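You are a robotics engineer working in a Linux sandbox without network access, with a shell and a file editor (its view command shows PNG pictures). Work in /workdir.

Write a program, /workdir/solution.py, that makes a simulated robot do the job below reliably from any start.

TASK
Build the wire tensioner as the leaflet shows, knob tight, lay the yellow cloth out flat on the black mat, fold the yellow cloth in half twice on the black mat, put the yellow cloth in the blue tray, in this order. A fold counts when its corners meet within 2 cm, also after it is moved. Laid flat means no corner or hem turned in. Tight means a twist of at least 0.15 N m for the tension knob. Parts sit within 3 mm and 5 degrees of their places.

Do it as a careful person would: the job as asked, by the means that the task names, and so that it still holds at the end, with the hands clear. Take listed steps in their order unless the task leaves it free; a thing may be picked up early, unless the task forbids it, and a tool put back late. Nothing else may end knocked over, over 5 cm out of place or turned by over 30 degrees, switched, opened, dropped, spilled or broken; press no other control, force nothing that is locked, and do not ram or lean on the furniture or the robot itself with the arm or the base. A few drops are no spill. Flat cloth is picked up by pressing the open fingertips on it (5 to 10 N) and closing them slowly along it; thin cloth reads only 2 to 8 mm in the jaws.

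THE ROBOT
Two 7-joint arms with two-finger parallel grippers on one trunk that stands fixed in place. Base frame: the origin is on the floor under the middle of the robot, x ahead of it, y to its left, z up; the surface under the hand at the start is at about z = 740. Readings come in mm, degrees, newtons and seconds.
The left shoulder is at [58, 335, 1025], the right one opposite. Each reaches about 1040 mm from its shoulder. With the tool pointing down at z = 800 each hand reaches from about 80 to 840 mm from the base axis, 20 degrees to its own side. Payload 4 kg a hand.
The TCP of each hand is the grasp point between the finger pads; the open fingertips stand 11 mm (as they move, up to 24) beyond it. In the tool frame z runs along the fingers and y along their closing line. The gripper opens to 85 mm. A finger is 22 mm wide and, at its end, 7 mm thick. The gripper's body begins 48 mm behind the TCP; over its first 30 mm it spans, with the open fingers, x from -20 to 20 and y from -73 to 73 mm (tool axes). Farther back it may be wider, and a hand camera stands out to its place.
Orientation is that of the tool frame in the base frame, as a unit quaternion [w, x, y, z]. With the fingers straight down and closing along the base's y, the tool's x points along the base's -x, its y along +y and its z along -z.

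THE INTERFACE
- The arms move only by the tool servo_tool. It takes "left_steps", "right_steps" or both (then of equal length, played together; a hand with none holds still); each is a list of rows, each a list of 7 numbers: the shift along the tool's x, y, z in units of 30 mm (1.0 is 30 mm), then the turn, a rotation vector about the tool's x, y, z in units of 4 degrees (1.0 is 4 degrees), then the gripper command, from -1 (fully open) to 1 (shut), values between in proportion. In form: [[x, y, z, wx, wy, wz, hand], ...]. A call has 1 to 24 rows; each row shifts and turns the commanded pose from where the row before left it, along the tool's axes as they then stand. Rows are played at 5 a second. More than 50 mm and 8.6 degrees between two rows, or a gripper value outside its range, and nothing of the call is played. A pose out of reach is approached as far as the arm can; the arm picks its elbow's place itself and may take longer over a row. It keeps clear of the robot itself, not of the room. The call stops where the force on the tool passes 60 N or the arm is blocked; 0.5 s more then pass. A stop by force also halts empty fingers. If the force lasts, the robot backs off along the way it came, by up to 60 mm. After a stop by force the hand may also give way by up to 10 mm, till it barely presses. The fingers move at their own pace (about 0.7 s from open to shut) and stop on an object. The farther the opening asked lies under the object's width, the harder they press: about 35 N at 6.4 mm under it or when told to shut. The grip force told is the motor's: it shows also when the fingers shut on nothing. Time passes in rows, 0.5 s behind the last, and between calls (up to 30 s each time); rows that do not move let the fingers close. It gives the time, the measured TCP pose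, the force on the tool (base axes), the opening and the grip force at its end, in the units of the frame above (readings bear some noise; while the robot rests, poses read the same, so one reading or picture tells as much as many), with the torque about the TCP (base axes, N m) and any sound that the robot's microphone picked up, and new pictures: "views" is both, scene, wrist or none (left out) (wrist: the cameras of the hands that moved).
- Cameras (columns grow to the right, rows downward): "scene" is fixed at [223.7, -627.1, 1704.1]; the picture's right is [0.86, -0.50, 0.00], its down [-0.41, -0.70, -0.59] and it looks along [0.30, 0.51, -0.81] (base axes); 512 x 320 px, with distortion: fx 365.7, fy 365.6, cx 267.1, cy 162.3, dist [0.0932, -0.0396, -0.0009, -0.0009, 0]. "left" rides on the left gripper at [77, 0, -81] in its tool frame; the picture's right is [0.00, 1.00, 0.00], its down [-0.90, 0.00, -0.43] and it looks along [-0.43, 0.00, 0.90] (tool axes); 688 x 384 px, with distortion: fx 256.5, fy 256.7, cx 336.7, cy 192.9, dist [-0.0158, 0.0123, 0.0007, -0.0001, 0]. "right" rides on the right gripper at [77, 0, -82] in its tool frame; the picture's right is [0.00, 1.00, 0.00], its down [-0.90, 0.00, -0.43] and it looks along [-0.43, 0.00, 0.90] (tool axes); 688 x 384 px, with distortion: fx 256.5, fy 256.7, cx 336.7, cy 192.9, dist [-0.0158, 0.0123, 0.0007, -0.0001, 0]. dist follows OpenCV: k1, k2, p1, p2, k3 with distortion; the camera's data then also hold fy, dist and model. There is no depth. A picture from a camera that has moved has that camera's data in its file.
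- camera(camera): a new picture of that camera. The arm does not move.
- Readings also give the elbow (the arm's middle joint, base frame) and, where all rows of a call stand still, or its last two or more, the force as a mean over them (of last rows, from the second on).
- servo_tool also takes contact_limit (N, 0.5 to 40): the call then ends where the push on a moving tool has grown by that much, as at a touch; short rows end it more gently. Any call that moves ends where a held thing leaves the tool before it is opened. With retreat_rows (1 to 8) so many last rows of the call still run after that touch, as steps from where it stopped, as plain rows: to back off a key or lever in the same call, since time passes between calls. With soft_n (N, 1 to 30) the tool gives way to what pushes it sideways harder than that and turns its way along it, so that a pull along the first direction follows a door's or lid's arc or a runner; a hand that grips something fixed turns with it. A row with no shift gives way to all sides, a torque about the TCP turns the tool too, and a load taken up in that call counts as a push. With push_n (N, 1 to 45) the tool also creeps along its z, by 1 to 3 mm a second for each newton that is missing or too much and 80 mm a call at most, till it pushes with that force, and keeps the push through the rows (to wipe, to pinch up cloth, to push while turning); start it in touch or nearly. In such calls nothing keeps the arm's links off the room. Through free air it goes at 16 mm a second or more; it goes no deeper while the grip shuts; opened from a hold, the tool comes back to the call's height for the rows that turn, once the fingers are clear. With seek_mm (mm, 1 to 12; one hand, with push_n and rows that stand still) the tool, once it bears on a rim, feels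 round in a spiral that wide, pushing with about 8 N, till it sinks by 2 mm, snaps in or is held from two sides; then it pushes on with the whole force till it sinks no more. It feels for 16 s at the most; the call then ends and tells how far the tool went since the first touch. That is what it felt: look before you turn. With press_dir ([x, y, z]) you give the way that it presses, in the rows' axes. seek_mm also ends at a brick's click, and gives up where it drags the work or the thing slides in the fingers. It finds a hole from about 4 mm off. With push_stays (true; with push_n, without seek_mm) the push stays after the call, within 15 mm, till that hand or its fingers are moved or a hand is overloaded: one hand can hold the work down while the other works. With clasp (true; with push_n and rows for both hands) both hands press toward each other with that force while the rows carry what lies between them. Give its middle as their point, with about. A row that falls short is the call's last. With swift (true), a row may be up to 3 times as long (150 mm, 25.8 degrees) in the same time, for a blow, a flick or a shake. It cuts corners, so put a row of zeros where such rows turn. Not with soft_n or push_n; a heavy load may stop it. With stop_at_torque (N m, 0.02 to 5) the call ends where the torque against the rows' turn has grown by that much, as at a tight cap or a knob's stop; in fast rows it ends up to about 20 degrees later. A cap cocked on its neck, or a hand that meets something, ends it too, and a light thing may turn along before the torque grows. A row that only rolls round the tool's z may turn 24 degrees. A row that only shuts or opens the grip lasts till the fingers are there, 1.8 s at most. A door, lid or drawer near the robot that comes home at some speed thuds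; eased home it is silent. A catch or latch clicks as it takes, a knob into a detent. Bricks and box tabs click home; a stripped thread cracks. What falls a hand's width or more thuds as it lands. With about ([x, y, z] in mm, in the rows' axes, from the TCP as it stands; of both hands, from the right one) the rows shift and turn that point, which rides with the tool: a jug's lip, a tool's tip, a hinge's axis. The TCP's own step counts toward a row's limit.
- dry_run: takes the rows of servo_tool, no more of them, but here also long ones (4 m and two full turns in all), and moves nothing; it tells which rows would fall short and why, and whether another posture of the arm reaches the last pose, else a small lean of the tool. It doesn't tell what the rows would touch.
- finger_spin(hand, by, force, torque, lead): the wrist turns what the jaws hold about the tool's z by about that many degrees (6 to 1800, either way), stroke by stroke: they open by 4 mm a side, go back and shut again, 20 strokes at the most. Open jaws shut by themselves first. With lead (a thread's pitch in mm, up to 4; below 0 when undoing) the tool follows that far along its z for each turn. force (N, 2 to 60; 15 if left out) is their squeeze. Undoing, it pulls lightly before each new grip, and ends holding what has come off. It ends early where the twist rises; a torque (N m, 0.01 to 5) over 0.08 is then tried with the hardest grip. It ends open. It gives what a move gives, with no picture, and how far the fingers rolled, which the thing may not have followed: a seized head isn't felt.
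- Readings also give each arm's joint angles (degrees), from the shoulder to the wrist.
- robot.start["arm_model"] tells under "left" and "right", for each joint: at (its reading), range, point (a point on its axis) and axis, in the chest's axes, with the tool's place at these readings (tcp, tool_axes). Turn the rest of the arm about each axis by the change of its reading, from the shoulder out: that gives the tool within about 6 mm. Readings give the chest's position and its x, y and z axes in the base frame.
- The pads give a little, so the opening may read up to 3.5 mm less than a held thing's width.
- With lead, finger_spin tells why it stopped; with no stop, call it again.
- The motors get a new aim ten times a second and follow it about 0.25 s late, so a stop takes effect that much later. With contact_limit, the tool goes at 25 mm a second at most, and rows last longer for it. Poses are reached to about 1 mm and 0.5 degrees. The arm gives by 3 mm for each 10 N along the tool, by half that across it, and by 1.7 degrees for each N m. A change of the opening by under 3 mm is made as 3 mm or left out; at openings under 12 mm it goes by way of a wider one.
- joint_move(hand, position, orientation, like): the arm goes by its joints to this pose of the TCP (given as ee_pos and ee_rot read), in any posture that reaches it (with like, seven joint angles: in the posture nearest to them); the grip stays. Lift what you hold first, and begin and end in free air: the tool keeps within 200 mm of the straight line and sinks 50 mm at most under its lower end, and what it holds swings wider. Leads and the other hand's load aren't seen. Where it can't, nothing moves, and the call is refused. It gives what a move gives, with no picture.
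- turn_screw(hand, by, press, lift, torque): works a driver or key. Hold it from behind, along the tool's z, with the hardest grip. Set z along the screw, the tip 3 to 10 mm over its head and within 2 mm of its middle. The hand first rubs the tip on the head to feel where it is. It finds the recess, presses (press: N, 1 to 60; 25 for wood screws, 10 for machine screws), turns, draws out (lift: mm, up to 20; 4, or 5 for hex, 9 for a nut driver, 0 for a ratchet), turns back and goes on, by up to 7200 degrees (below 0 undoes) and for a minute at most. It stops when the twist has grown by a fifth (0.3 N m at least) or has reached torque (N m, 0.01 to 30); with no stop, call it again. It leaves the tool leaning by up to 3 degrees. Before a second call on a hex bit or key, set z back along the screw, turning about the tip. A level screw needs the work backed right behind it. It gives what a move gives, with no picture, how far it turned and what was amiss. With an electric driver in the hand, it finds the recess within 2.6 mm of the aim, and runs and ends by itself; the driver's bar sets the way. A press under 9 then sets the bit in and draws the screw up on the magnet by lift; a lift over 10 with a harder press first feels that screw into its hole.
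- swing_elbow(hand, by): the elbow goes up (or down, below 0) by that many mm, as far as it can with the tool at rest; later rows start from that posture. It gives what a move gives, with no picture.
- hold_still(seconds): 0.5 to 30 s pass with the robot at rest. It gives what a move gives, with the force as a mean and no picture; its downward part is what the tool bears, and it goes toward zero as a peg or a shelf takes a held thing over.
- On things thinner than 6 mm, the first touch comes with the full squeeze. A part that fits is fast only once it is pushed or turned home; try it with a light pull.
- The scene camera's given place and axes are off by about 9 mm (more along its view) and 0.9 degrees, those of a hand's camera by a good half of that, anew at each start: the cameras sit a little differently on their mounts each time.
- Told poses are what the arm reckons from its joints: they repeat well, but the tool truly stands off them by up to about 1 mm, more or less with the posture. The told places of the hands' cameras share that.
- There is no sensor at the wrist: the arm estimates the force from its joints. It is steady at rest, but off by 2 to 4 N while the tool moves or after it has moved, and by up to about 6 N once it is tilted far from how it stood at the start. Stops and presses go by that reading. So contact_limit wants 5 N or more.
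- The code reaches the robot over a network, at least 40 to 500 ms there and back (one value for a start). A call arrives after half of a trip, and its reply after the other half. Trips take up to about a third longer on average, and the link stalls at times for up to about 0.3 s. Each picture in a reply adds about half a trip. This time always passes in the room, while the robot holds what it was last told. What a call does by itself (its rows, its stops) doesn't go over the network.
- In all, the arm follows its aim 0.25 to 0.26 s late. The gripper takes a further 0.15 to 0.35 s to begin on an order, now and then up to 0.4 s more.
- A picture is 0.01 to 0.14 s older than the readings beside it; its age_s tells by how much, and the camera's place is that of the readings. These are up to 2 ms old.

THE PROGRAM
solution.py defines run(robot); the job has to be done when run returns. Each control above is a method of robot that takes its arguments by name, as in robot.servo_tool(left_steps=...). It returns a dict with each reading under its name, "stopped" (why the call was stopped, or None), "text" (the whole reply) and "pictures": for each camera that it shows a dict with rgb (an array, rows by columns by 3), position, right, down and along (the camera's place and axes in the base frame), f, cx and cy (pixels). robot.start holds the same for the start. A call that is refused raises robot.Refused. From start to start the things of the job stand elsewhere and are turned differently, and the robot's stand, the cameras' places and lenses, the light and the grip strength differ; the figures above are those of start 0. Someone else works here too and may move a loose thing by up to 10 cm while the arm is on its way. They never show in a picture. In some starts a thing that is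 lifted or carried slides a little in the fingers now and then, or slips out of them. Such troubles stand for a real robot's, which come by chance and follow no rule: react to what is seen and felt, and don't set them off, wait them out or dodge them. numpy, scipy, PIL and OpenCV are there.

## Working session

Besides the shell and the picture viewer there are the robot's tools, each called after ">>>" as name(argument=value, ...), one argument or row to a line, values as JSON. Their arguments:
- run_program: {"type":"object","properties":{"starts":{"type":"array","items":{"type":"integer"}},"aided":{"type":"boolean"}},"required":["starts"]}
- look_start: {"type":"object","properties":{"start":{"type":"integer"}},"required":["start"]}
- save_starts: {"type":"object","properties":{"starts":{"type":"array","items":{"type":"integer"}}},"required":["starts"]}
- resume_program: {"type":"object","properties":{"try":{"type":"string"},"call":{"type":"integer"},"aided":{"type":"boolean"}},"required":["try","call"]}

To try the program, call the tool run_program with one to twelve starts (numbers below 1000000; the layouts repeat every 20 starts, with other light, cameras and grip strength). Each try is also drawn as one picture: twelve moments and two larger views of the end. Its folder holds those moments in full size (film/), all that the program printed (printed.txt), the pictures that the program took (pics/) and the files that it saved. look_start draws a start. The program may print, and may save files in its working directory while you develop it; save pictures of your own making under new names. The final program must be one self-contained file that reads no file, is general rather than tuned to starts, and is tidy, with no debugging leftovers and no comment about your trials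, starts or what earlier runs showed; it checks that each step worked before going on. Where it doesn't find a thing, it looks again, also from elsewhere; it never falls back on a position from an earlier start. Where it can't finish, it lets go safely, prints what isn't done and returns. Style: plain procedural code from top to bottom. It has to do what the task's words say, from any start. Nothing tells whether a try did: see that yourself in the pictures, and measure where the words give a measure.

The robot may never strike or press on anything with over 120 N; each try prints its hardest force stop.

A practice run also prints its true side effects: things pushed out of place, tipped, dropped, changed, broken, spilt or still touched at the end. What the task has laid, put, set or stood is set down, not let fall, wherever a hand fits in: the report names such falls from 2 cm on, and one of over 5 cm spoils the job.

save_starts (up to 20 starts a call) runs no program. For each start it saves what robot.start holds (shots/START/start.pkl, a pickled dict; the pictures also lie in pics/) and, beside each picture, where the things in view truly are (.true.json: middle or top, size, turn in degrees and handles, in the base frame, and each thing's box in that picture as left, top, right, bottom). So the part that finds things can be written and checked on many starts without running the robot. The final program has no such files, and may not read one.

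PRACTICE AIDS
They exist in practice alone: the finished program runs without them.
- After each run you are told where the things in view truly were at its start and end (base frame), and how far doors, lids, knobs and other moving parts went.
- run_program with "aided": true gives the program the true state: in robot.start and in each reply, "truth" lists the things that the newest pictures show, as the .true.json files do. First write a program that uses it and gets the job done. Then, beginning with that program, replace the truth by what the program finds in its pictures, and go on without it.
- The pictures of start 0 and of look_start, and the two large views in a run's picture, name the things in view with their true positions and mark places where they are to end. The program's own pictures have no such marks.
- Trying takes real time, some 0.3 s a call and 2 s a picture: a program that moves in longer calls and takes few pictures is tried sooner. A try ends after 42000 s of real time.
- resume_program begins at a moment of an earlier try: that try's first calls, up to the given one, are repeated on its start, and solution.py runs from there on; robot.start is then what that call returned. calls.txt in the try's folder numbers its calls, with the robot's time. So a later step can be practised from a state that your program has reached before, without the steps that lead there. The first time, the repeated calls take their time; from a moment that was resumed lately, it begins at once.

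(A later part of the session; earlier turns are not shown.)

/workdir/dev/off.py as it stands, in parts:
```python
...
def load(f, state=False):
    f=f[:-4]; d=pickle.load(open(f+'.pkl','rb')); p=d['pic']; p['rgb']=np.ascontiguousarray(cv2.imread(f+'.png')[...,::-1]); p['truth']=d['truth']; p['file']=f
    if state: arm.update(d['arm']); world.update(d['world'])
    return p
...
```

```bash
cd /workdir/dev; sed -n 255,330p p6_handling.py; cat p5_cloth.py; cat p8_job.py; cat pv.py
```

```text
        if distance(corner, before) < 20:
            inward = unit(heap.mean(0) - corner)
            pinch = max((pinch_from(corner + on * inward, inward) for on in range(inset, inset + 140, 4)),
                        key=lambda p: min(room_for_hand(p["at"], p["line"] + 90, p["gap"] + 16, [(world["rims"], 0)], []), 4))
            log("inset", inset, round(distance(pinch["at"], corner) - 24))
            return dict(pinch, yaw=yaw[0] + wrap(pinch["line"] + 90 - yaw[0], 180))
    return None


def fetch_cloth():
    """Pinch the heap by a corner and tow it out over the mat, so that the hems beside that corner come to lie straight."""
    for attempt in range(8):
        hand, heap = find_heap()
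        pinch = corner_pinch(hand, heap, 20 + 7 * attempt)
        if pinch is None:
            continue
        if pinch_up({hand: pinch}, 60):
            start = pinch["at"]
            end = np.array([min(world["mat"]["middle"][0] + 20, 560), world["mat"]["middle"][1] - 150 * SIDE[hand]])
            turn = wrap(bearing(start - end) - pinch["line"])
            stations = ((0, 60, 0), (0.12, 130, 0), (0.55, 130, 0), (0.9, 65, 10), (1.06, 50, 30), (1, 8, 30))
            if carry([{hand: tip_pose(hand, start + share * (end - start), height, pinch["yaw"] + min(2 * share, 1) * turn,
                                      lean=lean_toward(end - start, lean))} for share, height, lean in stations], 25):
                set_jaws({hand: 50})
                world["last held"] = [end]
                return
        let_go()
    raise Trouble("the yellow cloth could not be picked up")


def cloth_middle(depth, width, way):
    """Where the middle of a cloth this deep and wide should lie: on the mat, with room ahead of the hem that is held."""
    mat = world["mat"]
    play = np.maximum((mat["sides"] - (depth, width)) / 2 - 16, 0)
    wanted = (min(mat["middle"][0] + way * (150 - depth / 2), 560), max(mat["middle"][1] + 15, 30))
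    return np.clip(wanted, mat["middle"] - play, mat["middle"] + play)


def plan_spread(pinches, inward, depth, ridges=False):
    """Share two pinches out between the hands, so that the cloth, which lies inward of them, can be laid along x; or None.

    With ridges, the pinches gather the cloth along the direction in which it is laid."""
    if distance(*(pinch["at"] + (pinch["share"] - 0.5) * pinch["gap"] * heading(pinch["line"]) for pinch in pinches)) < HANDS_APART:
        return None
    for first, second in sorted((pinches, pinches[::-1]), key=lambda pair: -pair[0]["at"][1]):
        turn = wrap(90 - bearing(first["at"] - second["at"]))
        way = -np.sign(heading(bearing(inward) + turn)[0])
        middle = cloth_middle(depth, LONG_SIDE + SHORT_SIDE - depth, way) if depth >= SHORT_SIDE else cloth_middle(360, 400, 0)
        fitted = {hand: fit_hand(hand, pinch, turn, middle + (way * (depth / 2 - 30), 150 * SIDE[hand]))
                  for hand, pinch in zip(HANDS, (first, second))}
        if abs(turn) < 115 and all(fitted.values()):
            return {"pinches": fitted, "turn": turn, "way": way, "middle": middle, "depth": depth, "ridges": ridges}
    return None


def pair_poses(middle, half, turn, height, yaws, level=False, lean=(0.0, 0.0)):
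    """Poses for both hands, half this far to either side of a middle; unturned, the left one lies toward +y."""
    return {hand: tip_pose(hand, middle + half * heading(turn + 90 * SIDE[hand]), height, yaws[hand] + turn, level, lean)
            for hand in HANDS}


def held_pair():
    """The middle between both hands' fingertips, half their distance, how far the pair is turned, and their yaws if it were not."""
    left, right = map(fingertips, HANDS)
    turn = wrap(bearing(left - right) - 90)
    return (left + right) / 2, distance(left, right) / 2, turn, {hand: arm[hand]["pose"][3] - turn for hand in HANDS}


def lift_pair(goal, goal_turn, height, taut):
    """Raise the cloth between both hands and bring it, hanging free, over the goal. Returns whether they still hold it.

    If it slips from one hand before it has left the mat, the other lays it back."""
    middle, half, turn, yaws = held_pair()
    via = (middle + world["mat"]["middle"]) / 2 if distance(middle, goal) > 150 else middle
    count, lying = int(abs(goal_turn - turn) // 25) + 1, pair_poses(middle, half, turn, 6, yaws)
    half += taut


# ---------------------------------------------------------------- seeing the cloth

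LONG_SIDE, SHORT_SIDE = 340.0, 300.0


def yellow_in(picture, centre, half, z):
    """Where a top view shows the cloth's colour, where it is well clear of the fingers, and the place of each of its pixels."""
    rgb, valid, origin = top_view(picture, centre, half, z)
    places = origin + np.moveaxis(np.indices(valid.shape), 0, -1)
    red, green, blue = np.moveaxis(blur(rgb, 0.7) + 4, -1, 0)
    wood = world["wood"] + 4
    yellower = green - blue * wood[1] / wood[2]
    yellow = (yellower > 0.08 * green) & (ndimage.maximum_filter(yellower, 5) > 0.2 * green) & (green - blue > 15)
    redder = red - blue * np.exp(arm[picture["hand"]]["cast"] + 0.02)
    warm = (redder > 0.25 * red) & (redder > 15) & (within_rectangle(places, world["mat"]) > 5)
    past_blur = redder > 0.35 * ndimage.maximum_filter(redder, 5)
    return (yellow | warm) & past_blur & (red > green), valid, places


def cloth_in(pictures, centre, half, height=1.0):
    """The outline of the cloth, each spot taken from the nearest camera that sees it; None if there is hardly any."""
    yellow, nearest = False, np.inf
    for picture in pictures:
        seen, valid, places = yellow_in(picture, centre, half, world["mat_z"] + height)
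        away = np.where(valid, np.linalg.norm(places - picture["position"][:2], axis=-1), np.inf)
        yellow, nearest = np.where(away < nearest, seen, yellow), np.minimum(away, nearest)
    patch = largest(closed(opened(yellow, 1), 3))
    return outline_of(patch, places[0, 0]) if patch.sum() > 2500 else None


def area_of(outline):
    return cv2.contourArea(np.float32(outline))


def share_of(outline):
    """How much of the open cloth's area the outline takes in."""
    return area_of(outline) / LONG_SIDE / SHORT_SIDE


def outline_of(patch, origin):
    """Points a millimetre apart round a patch, anticlockwise."""
    points = max(cv2.findContours(np.uint8(patch), cv2.RETR_EXTERNAL, cv2.CHAIN_APPROX_NONE)[0], key=len)[:, 0, ::-1]
    points = ndimage.gaussian_filter1d(points + origin, 1.5, axis=0, mode="wrap")
    if cv2.contourArea(np.float32(points), oriented=True) < 0:
        points = points[::-1]
    points = np.vstack([points, points[:1]])
    run = np.append(0, np.cumsum(np.linalg.norm(np.diff(points, axis=0), axis=1)))
    return np.column_stack([np.interp(np.arange(0, run[-1], 1.0), run, points[:, k]) for k in (0, 1)])


def tips_of(outline, span=22):
    """The places that are pointed over this span, each with how much it looks like a corner of the cloth lying flat (0 to 1)."""
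    ahead, behind = np.roll(outline, -span, 0) - outline, np.roll(outline, span, 0) - outline
    angles = np.degrees(np.angle((behind @ [1, 1j]) / (ahead @ [1, 1j]))) % 360
    tips = []
    for index in np.flatnonzero((angles < 130) & (angles == ndimage.minimum_filter1d(angles, 2 * span + 1, mode="wrap"))):
        sides, middles, crooked = [], [], 0.0
        for way in (1, -1):
            points = outline.take(index + way * np.arange(span - 17, span + 23), 0, mode="wrap")
            _, spread, axes = np.linalg.svd(points - points.mean(0), full_matrices=False)
            sides.append(axes[0] * np.sign(axes[0] @ (points[-1] - points[0])))
            middles.append(points.mean(0))
            crooked += spread[1] / np.sqrt(len(points))
        angle = (bearing(sides[1]) - bearing(sides[0])) % 360
        run = np.linalg.lstsq(np.column_stack([sides[0], -sides[1]]), middles[1] - middles[0], rcond=None)[0]
        blunt = np.linalg.norm(outline - middles[0] - run[0] * sides[0], axis=1).min()
        doubt = (max(angle - 95, 0) / 15) ** 2 + (max(80 - angle, 0) / 50) ** 2 + (max(blunt - 2, 0) / 8) ** 2 + (crooked / 3) ** 2
        tips.append({"at": outline[index], "index": index, "angle": angle, "blunt": blunt, "score": 1 / (1 + doubt),
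                     "inward": unit(unit(ahead[index]) + unit(behind[index]))})
    return tips


def all_tips_of(outline):
    """The outline's sharp tips, and its blunt ones where no sharp one is near."""
    sharp = tips_of(outline)
    return sharp + [tip for tip in tips_of(outline, 70) if all(distance(tip["at"], other["at"]) > 50 for other in sharp)]


def stretch_of(outline, first, last):
    """The outline from one tip on to another."""
    return outline.take(first["index"] + np.arange((last["index"] - first["index"]) % len(outline) + 1), 0, mode="wrap")


def inward_of(stretch):
    """The direction from a stretch of outline into the cloth."""
    return heading(bearing(stretch[-1] - stretch[0]) + 90)


def corners_of(outline):
    """The four outermost points of an outline that is taken for a rectangle: near right, far right, far left, near left."""
    angle = wrap(cv2.minAreaRect(np.float32(outline))[2], 90)
    return np.array([outline[np.argmax(outline @ heading(angle - 135 + 90 * k))] for k in range(4)])


def sides_of(outline):
    """The distances between those corners: right, far, left and near side."""
    corners = corners_of(outline)
    return np.linalg.norm(np.roll(corners, -1, 0) - corners, axis=1)


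def full_sides(outline):
    """The cloth's own depth and width as it lies."""
    sides = sides_of(outline)
    return np.array((LONG_SIDE, SHORT_SIDE) if sides[0] + sides[2] > sides[1] + sides[3] else (SHORT_SIDE, LONG_SIDE))


def lacking_of(outline):
    """How much shorter each side is than the cloth's own."""
    return np.tile(full_sides(outline), 2) - sides_of(outline)


def corners_show(outline, blunt):
    """Whether all four corners are square and no blunter than this."""
    tips = [tip for tip in tips_of(outline) if 65 < tip["angle"] < 112 and tip["blunt"] < blunt]
    return all(any(distance(tip["at"], corner) < 8 for tip in tips) for corner in corners_of(outline))


def outward_at(corners, k):
    return -unit(unit(corners[k - 1] - corners[k]) + unit(corners[k - 3] - corners[k]))


def corner_end(outline, near, outward):
    """The middle of the outline's end in this direction near a place, and how much of a square corner is missing there."""
    away = np.linalg.norm(outline - near, axis=1)
    points, side = outline[away < away.min() + 60], heading(bearing(outward) + 90)
    reach = (points @ outward).max()
    across = points[points @ outward > reach - 7] @ side
    return reach * outward + (across.min() + across.max()) / 2 * side, np.ptp(across) / 2 - 7


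def deepest_dent(outline):
    """How far the outline draws in from the lines between its corners."""
    frame = np.float32(corners_of(outline))
    return max(cv2.pointPolygonTest(frame, (float(x), float(y)), True) for x, y in outline[::3])


def lies_flat(outline, slack=12):
    """Whether the outline is that of the whole cloth, with every corner and every hem out."""
    log("flat?", lacking_of(outline), corners_show(outline, 6), round(deepest_dent(outline), 1), round(area_of(outline) / LONG_SIDE / SHORT_SIDE, 3), [round(t["blunt"], 1) for t in tips_of(outline)])
    return corners_show(outline, 7) and lacking_of(outline).max() < slack and deepest_dent(outline) < 13 and share_of(outline) > 0.955


def on_mat(outline):
    return within_rectangle(outline, world["mat"]).min() > -2


def look_at_mat():
    """Look down on the mat with both hands. Returns the cloth's outline, or None."""
    poses = {}
    for hand in HANDS:
        arm[hand]["grip"] = -1.0
        xy = (min(world["mat"]["middle"][0], 560), world["mat"]["middle"][1] + 10 + 100 * SIDE[hand])
        poses[hand] = viewing_pose(xy, world["table"] + 380, 90 * SIDE[hand], 10)
    if not cross_over(poses, over_stud(), step=48, within=15) or any(map(contorted, HANDS)):
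        for hand in HANDS:
            park(hand)
        cross_over(poses, over_stud(), step=48, within=15)
    return cloth_in([shoot(hand) for hand in HANDS], world["mat"]["middle"], 330)


# ---------------------------------------------------------------- the job

ATTEMPTS = 10


def after(step, outline):
    """Do a step on the cloth and set down what is still held if it fails. Returns the cloth's outline on the mat."""
    if not step(outline):
        log("FAIL", step.__name__)
        let_go()
    return look_at_mat()


def fold_twice(outline):
    """Fold the flat cloth twice. Returns its outline, or None if a fold has come out badly."""
    outline = square_up(outline)
    if outline is None or share_of(outline) < 0.9:
        return None
    outline = after(first_fold, outline)
    peek("FOLD1", outline)
    if not (is_strip(outline) and ends_meet(outline)):
        return None
    for _ in range(3):
        if is_strip(outline):
            world["last held"] = [corners_of(outline)[[0, 3]].mean(0)]
            outline = after(second_fold, outline)
            peek("FOLD2", outline)
    if not is_packet(outline, 0.238):
        return None
    tips, hems = settled_tips("right", outline, 1)
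    world["covered"] = ((tips[:, :2] - world["bottom corner"]) @ hems.T).max(0)
    return outline if corners_meet(tips, hems) else None


def lies_in_tray():
    """Whether the cloth lies in the tray with its corners together."""
    tray, picture = find_tray()
    outline = cloth_in([picture], tray["middle"], 200, 4)
    peek("TRAY", outline)
    log("inside", outline is not None and round(within_rectangle(outline, tray).min()))
    return is_packet(outline, 0.213) and within_rectangle(outline, tray).min() > -6 and corners_meet(*settled_tips("left", outline, 0))


def do_job(left_to_do):
    """Do the steps in their order, and keep the list of those that are not done."""
    survey()
    build_tensioner()
    del left_to_do[0]
    log("BUILT")
    fetch_cloth()
    cloth_steps = list(left_to_do)
    for _ in range(ATTEMPTS):
        left_to_do[:] = cloth_steps
        outline = lay_flat()
        log("FLAT")
        del left_to_do[0]
        outline = fold_twice(outline)
        if outline is not None and put_in_tray(outline) and lies_in_tray():
            left_to_do.clear()
            return
        let_go()
    raise Trouble("the cloth's corners did not stay together")


def run(robot):
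    global bot
    bot = robot
    begin(robot)
    note(robot.start)
    note_cameras(robot.start)
    left_to_do = ["build the tensioner", "lay the cloth out flat", "fold the cloth twice", "put the cloth in the tray"]
    try:
        do_job(left_to_do)
    except (Trouble, robot.Refused) as reason:
        print("Not done: %s (%s)." % (", ".join(left_to_do), reason))
        log("TROUBLE", reason)
        let_go()
    for hand in HANDS:
        park(hand)
    log("DONE", left_to_do)
# pv.py RUN_startN first count [cols] [px]: mat views of a production run
exec(open('/workdir/dev/off.py').read())
def ppic(f,gap=85.):
    p=json.load(open(f[:-4]+'.json')); p={k:(np.array(v) if isinstance(v,list) else v) for k,v in p.items()}
    p.update(rgb=np.ascontiguousarray(cv2.imread(f)[...,::-1]),hand='left' if 'left' in f else 'right',gap=gap,file=f,truth={}); return p
def plist(run): return sorted([f for f in glob.glob(f'/workdir/runs/{run}/pics/*.png') if 'scene' not in f],key=lambda f:int(os.path.basename(f).split('_')[0]))
def views(run):
    fs=plist(run); J=[json.load(open(f[:-4]+'.json')) for f in fs]; out=[]
    for a,b,ja,jb in zip(fs,fs[1:],J,J[1:]):
        if 'left' in a and 'right' in b and abs(ja['position'][2]-1120)<12 and abs(jb['position'][2]-1120)<12 and abs(ja['position'][1]-jb['position'][1]-200)<25: out.append((a,b))
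    return out
def setup(run):
    fs=plist(run)[2:12]; P=[ppic(f) for f in fs]
    for h in HANDS: arm[h]['mount']=np.zeros(6)
    world['mat']=find_mat(P[:2])
if __name__=='__main__':
    run=sys.argv[1]; V=views(run); setup(run); print(len(V),world['mat']); ims=[]; a,n=int(sys.argv[2]),int(sys.argv[3]); px=int(sys.argv[5]) if len(sys.argv)>5 else 150
    for k,(l,r) in list(enumerate(V))[a:a+n]:
        P=[ppic(l),ppic(r)]; im,o=fused(P,half=240,scale=1.5); im=cv2.resize(im[::-1,::-1],(px,px),interpolation=cv2.INTER_AREA)
        cv2.putText(im,f'{k} '+os.path.basename(l).split('_')[0],(2,10),0,0.35,(255,255,255),1); ims.append(im)
    mont(ims,'/workdir/tmp/m.png',int(sys.argv[4]) if len(sys.argv)>4 else 12)
```

```bash
cd /workdir/dev; python3 pv.py 128_start186 0 12 4 400
```

```text
200 {'middle': array([542., 103.]), 'sides': array([418., 440.]), 'yaw': 0.0}
```

View /workdir/tmp/m.png

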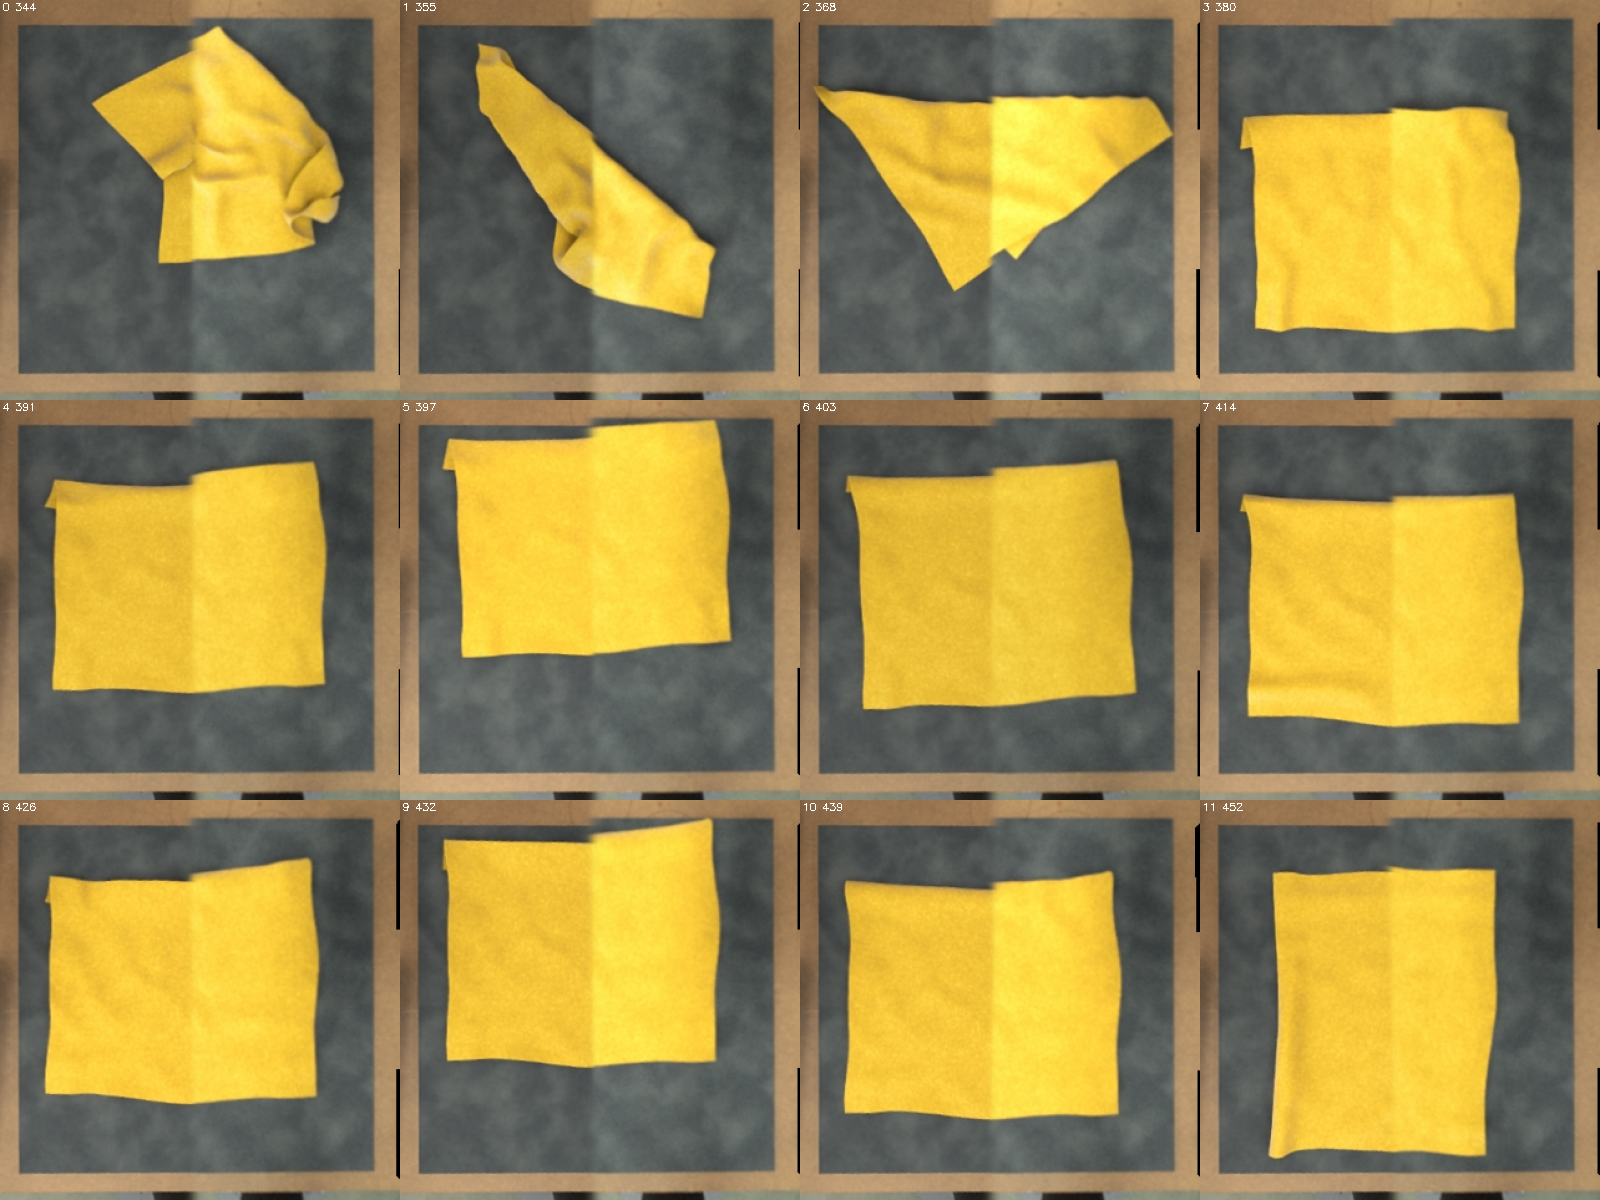

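```bash
cd /workdir/dev; cat p2_survey.py; cat st.py go.sh mk.sh; cat dbg.py | head -120; sed -n 330,345p p6_handling.py
```

```text
# ---------------------------------------------------------------- the mat and the cameras' mounts

def blur(image, sigma):
    return cv2.GaussianBlur(np.asarray(image, np.float32), (0, 0), sigma)


def disc_kernel(radius):
    return cv2.getStructuringElement(cv2.MORPH_ELLIPSE, (2 * radius + 1, 2 * radius + 1))


def opened(mask, radius):
    return cv2.morphologyEx(mask.astype(np.uint8), cv2.MORPH_OPEN, disc_kernel(radius)) > 0


def closed(mask, radius):
    return cv2.morphologyEx(mask.astype(np.uint8), cv2.MORPH_CLOSE, disc_kernel(radius)) > 0


def largest(mask):
    labels, count = ndimage.label(mask)
    return labels == 1 + np.argmax(np.bincount(labels.ravel())[1:]) if count else mask


def rectangle_of(mask, origin, scale):
    """The smallest rectangle round a mask of a top view: middle, sides, and the bearing of its first side (within 45)."""
    middle, sides, angle = cv2.minAreaRect(np.argwhere(mask).astype(np.float32))
    turned = wrap(angle, 90)
    if abs(wrap(angle - turned, 180)) > 45:
        sides = sides[::-1]
    return {"middle": origin + scale * np.array(middle), "sides": scale * (np.array(sides) + 1), "yaw": turned}


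def within_rectangle(points, rectangle):
    """How deep the points lie inside a rectangle; below zero outside it."""
    offsets = np.asarray(points, float)[..., :2] - rectangle["middle"]
    along = np.stack([offsets @ heading(rectangle["yaw"]), offsets @ heading(rectangle["yaw"] + 90)], -1)
    return (rectangle["sides"] / 2 - np.abs(along)).min(-1)


def warmth_of(rgb):
    """How much redder than blue these colours are, as a logarithm."""
    return np.log((rgb[..., 0] + 4) / (rgb[..., 2] + 4))


def cast_of(picture):
    """The camera's colour cast: the warmth with which it shows the grey mat, told by the warmer wood that lies round it."""
    warmth = warmth_of(blur(np.float32(picture["rgb"]), 2.0))[clear_of_fingers(picture) > 0]
    return max(np.arange(-0.4, 0.4, 0.02),
               key=lambda cast: np.mean(np.abs(warmth - cast) < 0.04) * np.mean(np.abs(warmth - cast - 0.62) < 0.1))


def find_mat(pictures):
    """The big dark rectangle on the wooden top, or None."""
    votes = 0
    for picture in pictures:
        rgb, valid, origin = top_view(picture, (550, 0), 500, world["mat_z"], 2.0)
        rgb = blur(rgb, 1.0) + 4
        wooden = warmth_of(rgb) > cast_of(picture) + 0.3
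        greenish = np.log(rgb[..., 1] ** 2 / (rgb[..., 0] * rgb[..., 2])) > 0.3
        dark = ~wooden & ~greenish & (rgb.max(-1) < 1.6 * rgb.min(-1)) & (rgb.mean(-1) < 155)
        votes = votes + valid * np.where(dark, 1, -1)
    labels, count = ndimage.label(opened(votes > 0, 25))
    for label in range(1, count + 1):
        region = ndimage.binary_fill_holes(labels == label)
        mat = rectangle_of(region, origin, 2.0)
        full = region.sum() * 4 / mat["sides"].prod()
        if full > 0.88 and 370 < mat["sides"].min() and mat["sides"].max() < 500 and mat["middle"][0] > 330:
            return mat
    return None


def matching_spots(pictures, mount):
    """Pixels at which two pictures show the same spot of the mat's mottling."""
    views = []
    for picture in pictures:
        arm[picture["hand"]]["mount"] = mount
        rgb, valid, origin = top_view(picture, world["mat"]["middle"], 200, world["mat_z"])
        grey = np.log(rgb.mean(-1) + 8)
        views.append((blur(grey, 1.5) - blur(grey, 6), valid))
    matches, size, reach = [], 24, 18
    for i, j in zip(*np.triu_indices(len(pictures), 1)):
        spots = []
        for row in range(size + reach, 400 - size - reach, 22):
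            for column in range(size + reach, 400 - size - reach, 22):
                near = np.s_[row - size:row + size + 1, column - size:column + size + 1]
                wide = np.s_[row - size - reach:row + size + reach + 1, column - size - reach:column + size + reach + 1]
                if not (views[i][1][near].all() and views[j][1][near].all()) or views[i][0][near].std() > 0.08:
                    continue
                fit = cv2.matchTemplate(views[j][0][wide], views[i][0][near], cv2.TM_CCOEFF_NORMED)
                a, b = np.unravel_index(fit.argmax(), fit.shape)
                if fit[a, b] > 0.7 and 0 < min(a, b) and max(a, b) < 2 * reach:
                    shift = np.array([a + vertex(fit[a - 1:a + 2, b]), b + vertex(fit[a, b - 1:b + 2])]) - reach
                    spots.append([origin + (row, column), origin + (row, column) + shift])
        if spots:
            spots = with_z(spots, world["mat_z"])
            matches.append((i, j, project(pictures[i], spots[:, 0]), project(pictures[j], spots[:, 1])))
    return matches


def vertex(three):
    """Where the parabola through three evenly spaced values peaks, from the middle one."""
    bend = three[0] - 2 * three[1] + three[2]
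    return 0.5 * (three[0] - three[2]) / bend if bend < 0 else 0.0


def fit_mount(pictures):
    """The camera's shift and turn on its mount that make all the pictures of the mat agree; and how well they do."""
    mount, spread = np.zeros(6), np.inf
    for _ in range(2):
        matches = matching_spots(pictures, mount)
        if sum(len(match[2]) for match in matches) < 30:
            return np.zeros(6), np.inf

        def errors(guess):
            apart = [on_level(pictures[i], a, world["mat_z"], guess) - on_level(pictures[j], b, world["mat_z"], guess)
                     for i, j, a, b in matches]
            return np.concatenate([np.vstack(apart)[:, :2].ravel(), guess * [0.05, 0.05, 0.05, 0.5, 0.5, 0.5]])

        fit = least_squares(errors, mount, loss="soft_l1", f_scale=0.5)
        mount, spread = fit.x, float(np.median(np.abs(fit.fun)))
    return mount, spread


def look_for_mat(hand):
    """Look down from high up, from one place after another, till the whole mat is seen."""
    pictures = []
    for x, y in ((520, -90), (520, 130), (400, -160), (620, 60)):
        go(hand, viewing_pose((x, y), 1200, 90 * SIDE[hand], 15), step=48, within=15)
        pictures.append(shoot(hand))
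        world["mat"] = find_mat(pictures) if len(pictures) > 1 else None
        if world["mat"]:
            return pictures
    raise Trouble("the black mat was not found")


def calibrate(hand):
    """Find how the hand's camera sits on its mount, from several views of the bare mat."""
    pictures = []
    for shift in (20, 60):
        for x, height, yaw in ((-85, 165, 90), (85, 165, 90), (0, 95, 90), (0, 95, 15), (0, 165, 105), (0, 130, 195)):
            go(hand, pose_at(world["mat"]["middle"] + (x, shift), world["table"] + height, yaw * SIDE[hand]))
            pictures.append(shoot(hand))
        arm[hand]["cast"] = cast_of(pictures[0])
        arm[hand]["mount"], spread = fit_mount(pictures)
        log("mount", hand, arm[hand]["mount"].round(2).tolist(), spread)
        if spread < 0.6:
            return
    raise Trouble("the %s hand's camera could not be checked against the mat" % hand)


def survey():
    """Find the mat and its height, and calibrate both hand cameras on it."""
    for hand in HANDS:
        reset_posture(hand)
    pictures = look_for_mat("left")
    world["mat_z"] = feel_surface("left", world["mat"]["middle"]) + 0.3
    world["table"] = world["mat_z"] - 2
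    arm["left"]["grip"] = -1.0
    calibrate("left")
    world["mat"] = find_mat(pictures) or world["mat"]
    park("left")
    calibrate("right")
    log("mat", world["mat"], world["mat_z"])
# st.py RUN sNNN [RUN sNNN ...]: states for resume_program, chosen by the robot's time
import sys,glob,pickle,base64
S={}
for run,s in zip(sys.argv[1::2],sys.argv[2::2]):
    f=glob.glob(f'/workdir/runs/{run}/{s}*.pkl')[0]; d=pickle.load(open(f,'rb'))
    S[d['time']]=(d['arm'],d['world'])
    L=[l.split() for l in open(f'/workdir/runs/{run}/calls.txt') if l[0].isdigit()]
    print(run,d['time'],[l[:3] for l in L if abs(float(l[1])-d['time'])<0.7])
open('/workdir/dev/state.py','w').write('''
def restore(robot):
    import base64
    begin(robot); S = pickle.loads(base64.b64decode(%r))
    t = rest()["time_s"]; a, w = S[min(S, key=lambda k: 0.2 * abs(k - t) + miss("left", S[k][0]["left"]["pose"]))]
    for h in HANDS: arm[h].update(a[h])
    world.update(w); rest()
'''%base64.b64encode(pickle.dumps(S)))
#!/bin/bash
# go.sh cN.py 'python line'
cd /workdir/dev; echo "$2" > v.py; ./mk.sh cl.py state.py $1 v.py
#!/bin/bash
cd /workdir/dev; cat p[0-9]*.py dbg.py "$@" > ../solution.py; python3 -m py_compile ../solution.py; date


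# ---------------------------------------------------------------- dev only
import pickle, time
np.set_printoptions(precision=1, suppress=True, linewidth=200)
DBG = {"n": 0, "truth": {}, "t0": time.time(), "time": 0}
_note = note
def note(reply):
    DBG["time"] = reply.get("time_s", DBG["time"]); DBG["reply"] = reply
    odd = [k + ":" + str(v) for k, v in reply.items() if "sound" in k or "hear" in k]
    if reply.get("stopped") and "torque grew" not in reply["stopped"] and "force on the tool changed" not in reply["stopped"]: odd.append(reply["stopped"])
    if odd: log("!!", *odd)
    return _note(reply)
def truth_of(reply):
    t = reply.get("truth") or []
    if isinstance(t, dict): t = t["things"]
    T = {}
    for x in t: T.setdefault(x["name"], []).append(x)
    DBG["truth"].update(T)
    return T
_shoot = shoot
class _Tap:
    def __init__(s, r): s.r = r; s.Refused = r.Refused; s.start = r.start
    def __getattr__(s, k): return getattr(s.r, k)
    def camera(s, camera):
        DBG["cam"] = s.r.camera(camera=camera); return DBG["cam"]
def begin(robot):
    global bot
    bot = _Tap(robot); note(robot.start)
    if "left" in robot.start.get("pictures", {}) and "right" in robot.start["pictures"]: note_cameras(robot.start)
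def shoot(hand, tag=""):
    picture = _shoot(hand); reply = DBG["cam"]
    import inspect
    DBG["n"] += 1
    name = "s%03d_%s_%s" % (DBG["n"], hand[0], tag or inspect.stack()[1].function)
    T = truth_of(reply)
    meta = {k: v for k, v in picture.items() if k != "rgb"}
    pickle.dump({"pic": meta, "truth": T, "arm": arm, "world": world, "time": DBG["time"]}, open(name + ".pkl", "wb"))
    cv2.imwrite(name + ".png", picture["rgb"][..., ::-1])
    return picture
def log(*a):
    with open("log.txt", "a") as f: print("[%.0f|%.0f|s%d]" % (DBG["time"], time.time() - DBG["t0"], DBG["n"]), *a, file=f)
def tcloth():
    c = DBG["truth"].get("yellow cloth", [None])[0]
    return c and (np.array(c["own_corners"]), c["lies_open"], c["top_z"])
    half += taut
    stations = [pair_poses((middle + via) / 2, half, turn, 0.45 * height, yaws), pair_poses(via, half, turn, height, yaws)]
    for share in np.arange(1, count + 1) / count:
        stations.append(pair_poses(via + share * (goal - via), half, turn + share * (goal_turn - turn), height, yaws))
    if carry(stations, 35):
        return True
    if arm["left"]["pose"][2] < world["mat_z"] + 0.85 * height:
        follow({hand: [lying[hand]] for hand in HANDS}, 25)
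    return False


def draw_taut(height, longest, force=5):
    """Draw the hands apart, at most this far, till the cloth pulls. Returns half the distance at which it is just taut."""
    middle, half, turn, yaws = held_pair()
    if 2 * half < longest:
        follow({hand: [pose] for hand, pose in pair_poses(middle, longest / 2, turn, height, yaws).items()}, 4, contact_limit=force)
```

```bash
cd /workdir/runs/128_start186; ls | head; head -30 calls.txt | cut -c1-200; grep -n "camera" calls.txt | awk 'NR>40 && NR<100' | cut -c1-120; ls pics | head -40 | tr '\n' ' '
```

```text
calls.txt
film
film.png
pics
printed.txt
solution.py
1 3.1 s joint_move
2 6.2 s joint_move
3 10.0 s servo_tool
4 10.5 s camera
5 13.2 s servo_tool
6 13.7 s camera
7 17.4 s servo_tool
8 20.4 s servo_tool
9 22.2 s servo_tool
10 22.7 s camera
11 24.7 s servo_tool
12 25.2 s camera
13 26.8 s servo_tool
14 27.3 s camera
15 30.2 s servo_tool
16 30.7 s camera
17 33.9 s servo_tool
18 34.5 s camera
19 37.6 s servo_tool
20 38.2 s camera
21 43.2 s servo_tool
22 47.2 s servo_tool
23 47.7 s camera
24 50.1 s servo_tool
25 51.2 s servo_tool
26 52.3 s servo_tool
27 53.3 s servo_tool
28 53.9 s camera
29 56.1 s servo_tool
30 56.5 s camera
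130:130 205.0 s camera
135:135 210.2 s camera
144:144 222.5 s camera
146:146 225.6 s camera
148:148 228.2 s camera
151:151 232.9 s camera
155:155 238.6 s camera
158:158 241.7 s camera
167:167 253.6 s camera
169:169 256.5 s camera
171:171 259.2 s camera
174:174 263.1 s camera
178:178 269.0 s camera
182:182 273.9 s camera
190:190 284.1 s camera
192:192 286.6 s camera
194:194 289.3 s camera
197:197 293.9 s camera
201:201 299.2 s camera
204:204 302.4 s camera
216:216 321.8 s camera
285:285 494.9 s camera
290:290 505.0 s camera
292:292 508.0 s camera
300:300 534.0 s camera
301:301 534.6 s camera
310:310 562.9 s camera
311:311 563.6 s camera
321:321 598.6 s camera
322:322 599.3 s camera
332:332 634.2 s camera
333:333 634.9 s camera
342:342 664.7 s camera
343:343 665.4 s camera
348:348 680.3 s camera
349:349 681.0 s camera
354:354 694.2 s camera
355:355 694.9 s camera
364:364 723.5 s camera
365:365 724.2 s camera
375:375 758.4 s camera
376:376 759.1 s camera
381:381 773.1 s camera
382:382 774.0 s camera
387:387 787.5 s camera
388:388 788.3 s camera
399:399 826.7 s camera
400:400 827.4 s camera
411:411 866.2 s camera
412:412 866.9 s camera
414:414 870.3 s camera
415:415 871.0 s camera
417:417 874.9 s camera
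418:418 875.6 s camera
429:429 909.5 s camera
430:430 910.1 s camera
432:432 913.5 s camera
433:433 914.2 s camera
435:435 918.3 s camera
000_left.json 000_left.png 000_right.json 000_right.png 000_scene.json 000_scene.png 005_left.json 005_left.png 008_left.json 008_left.png 013_left.json 013_left.png 015_left.json 015_left.png 018_left.json 018_left.png 020_left.json 020_left.png 023_left.json 023_left.png 025_left.json 025_left.png 029_right.json 029_right.png 035_right.json 035_right.png 038_right.json 038_right.png 040_right.json 040_right.png 043_right.json 043_right.png 045_right.json 045_right.png 048_right.json 048_right.png 050_right.json 050_right.png 053_right.json 053_right.png 
```

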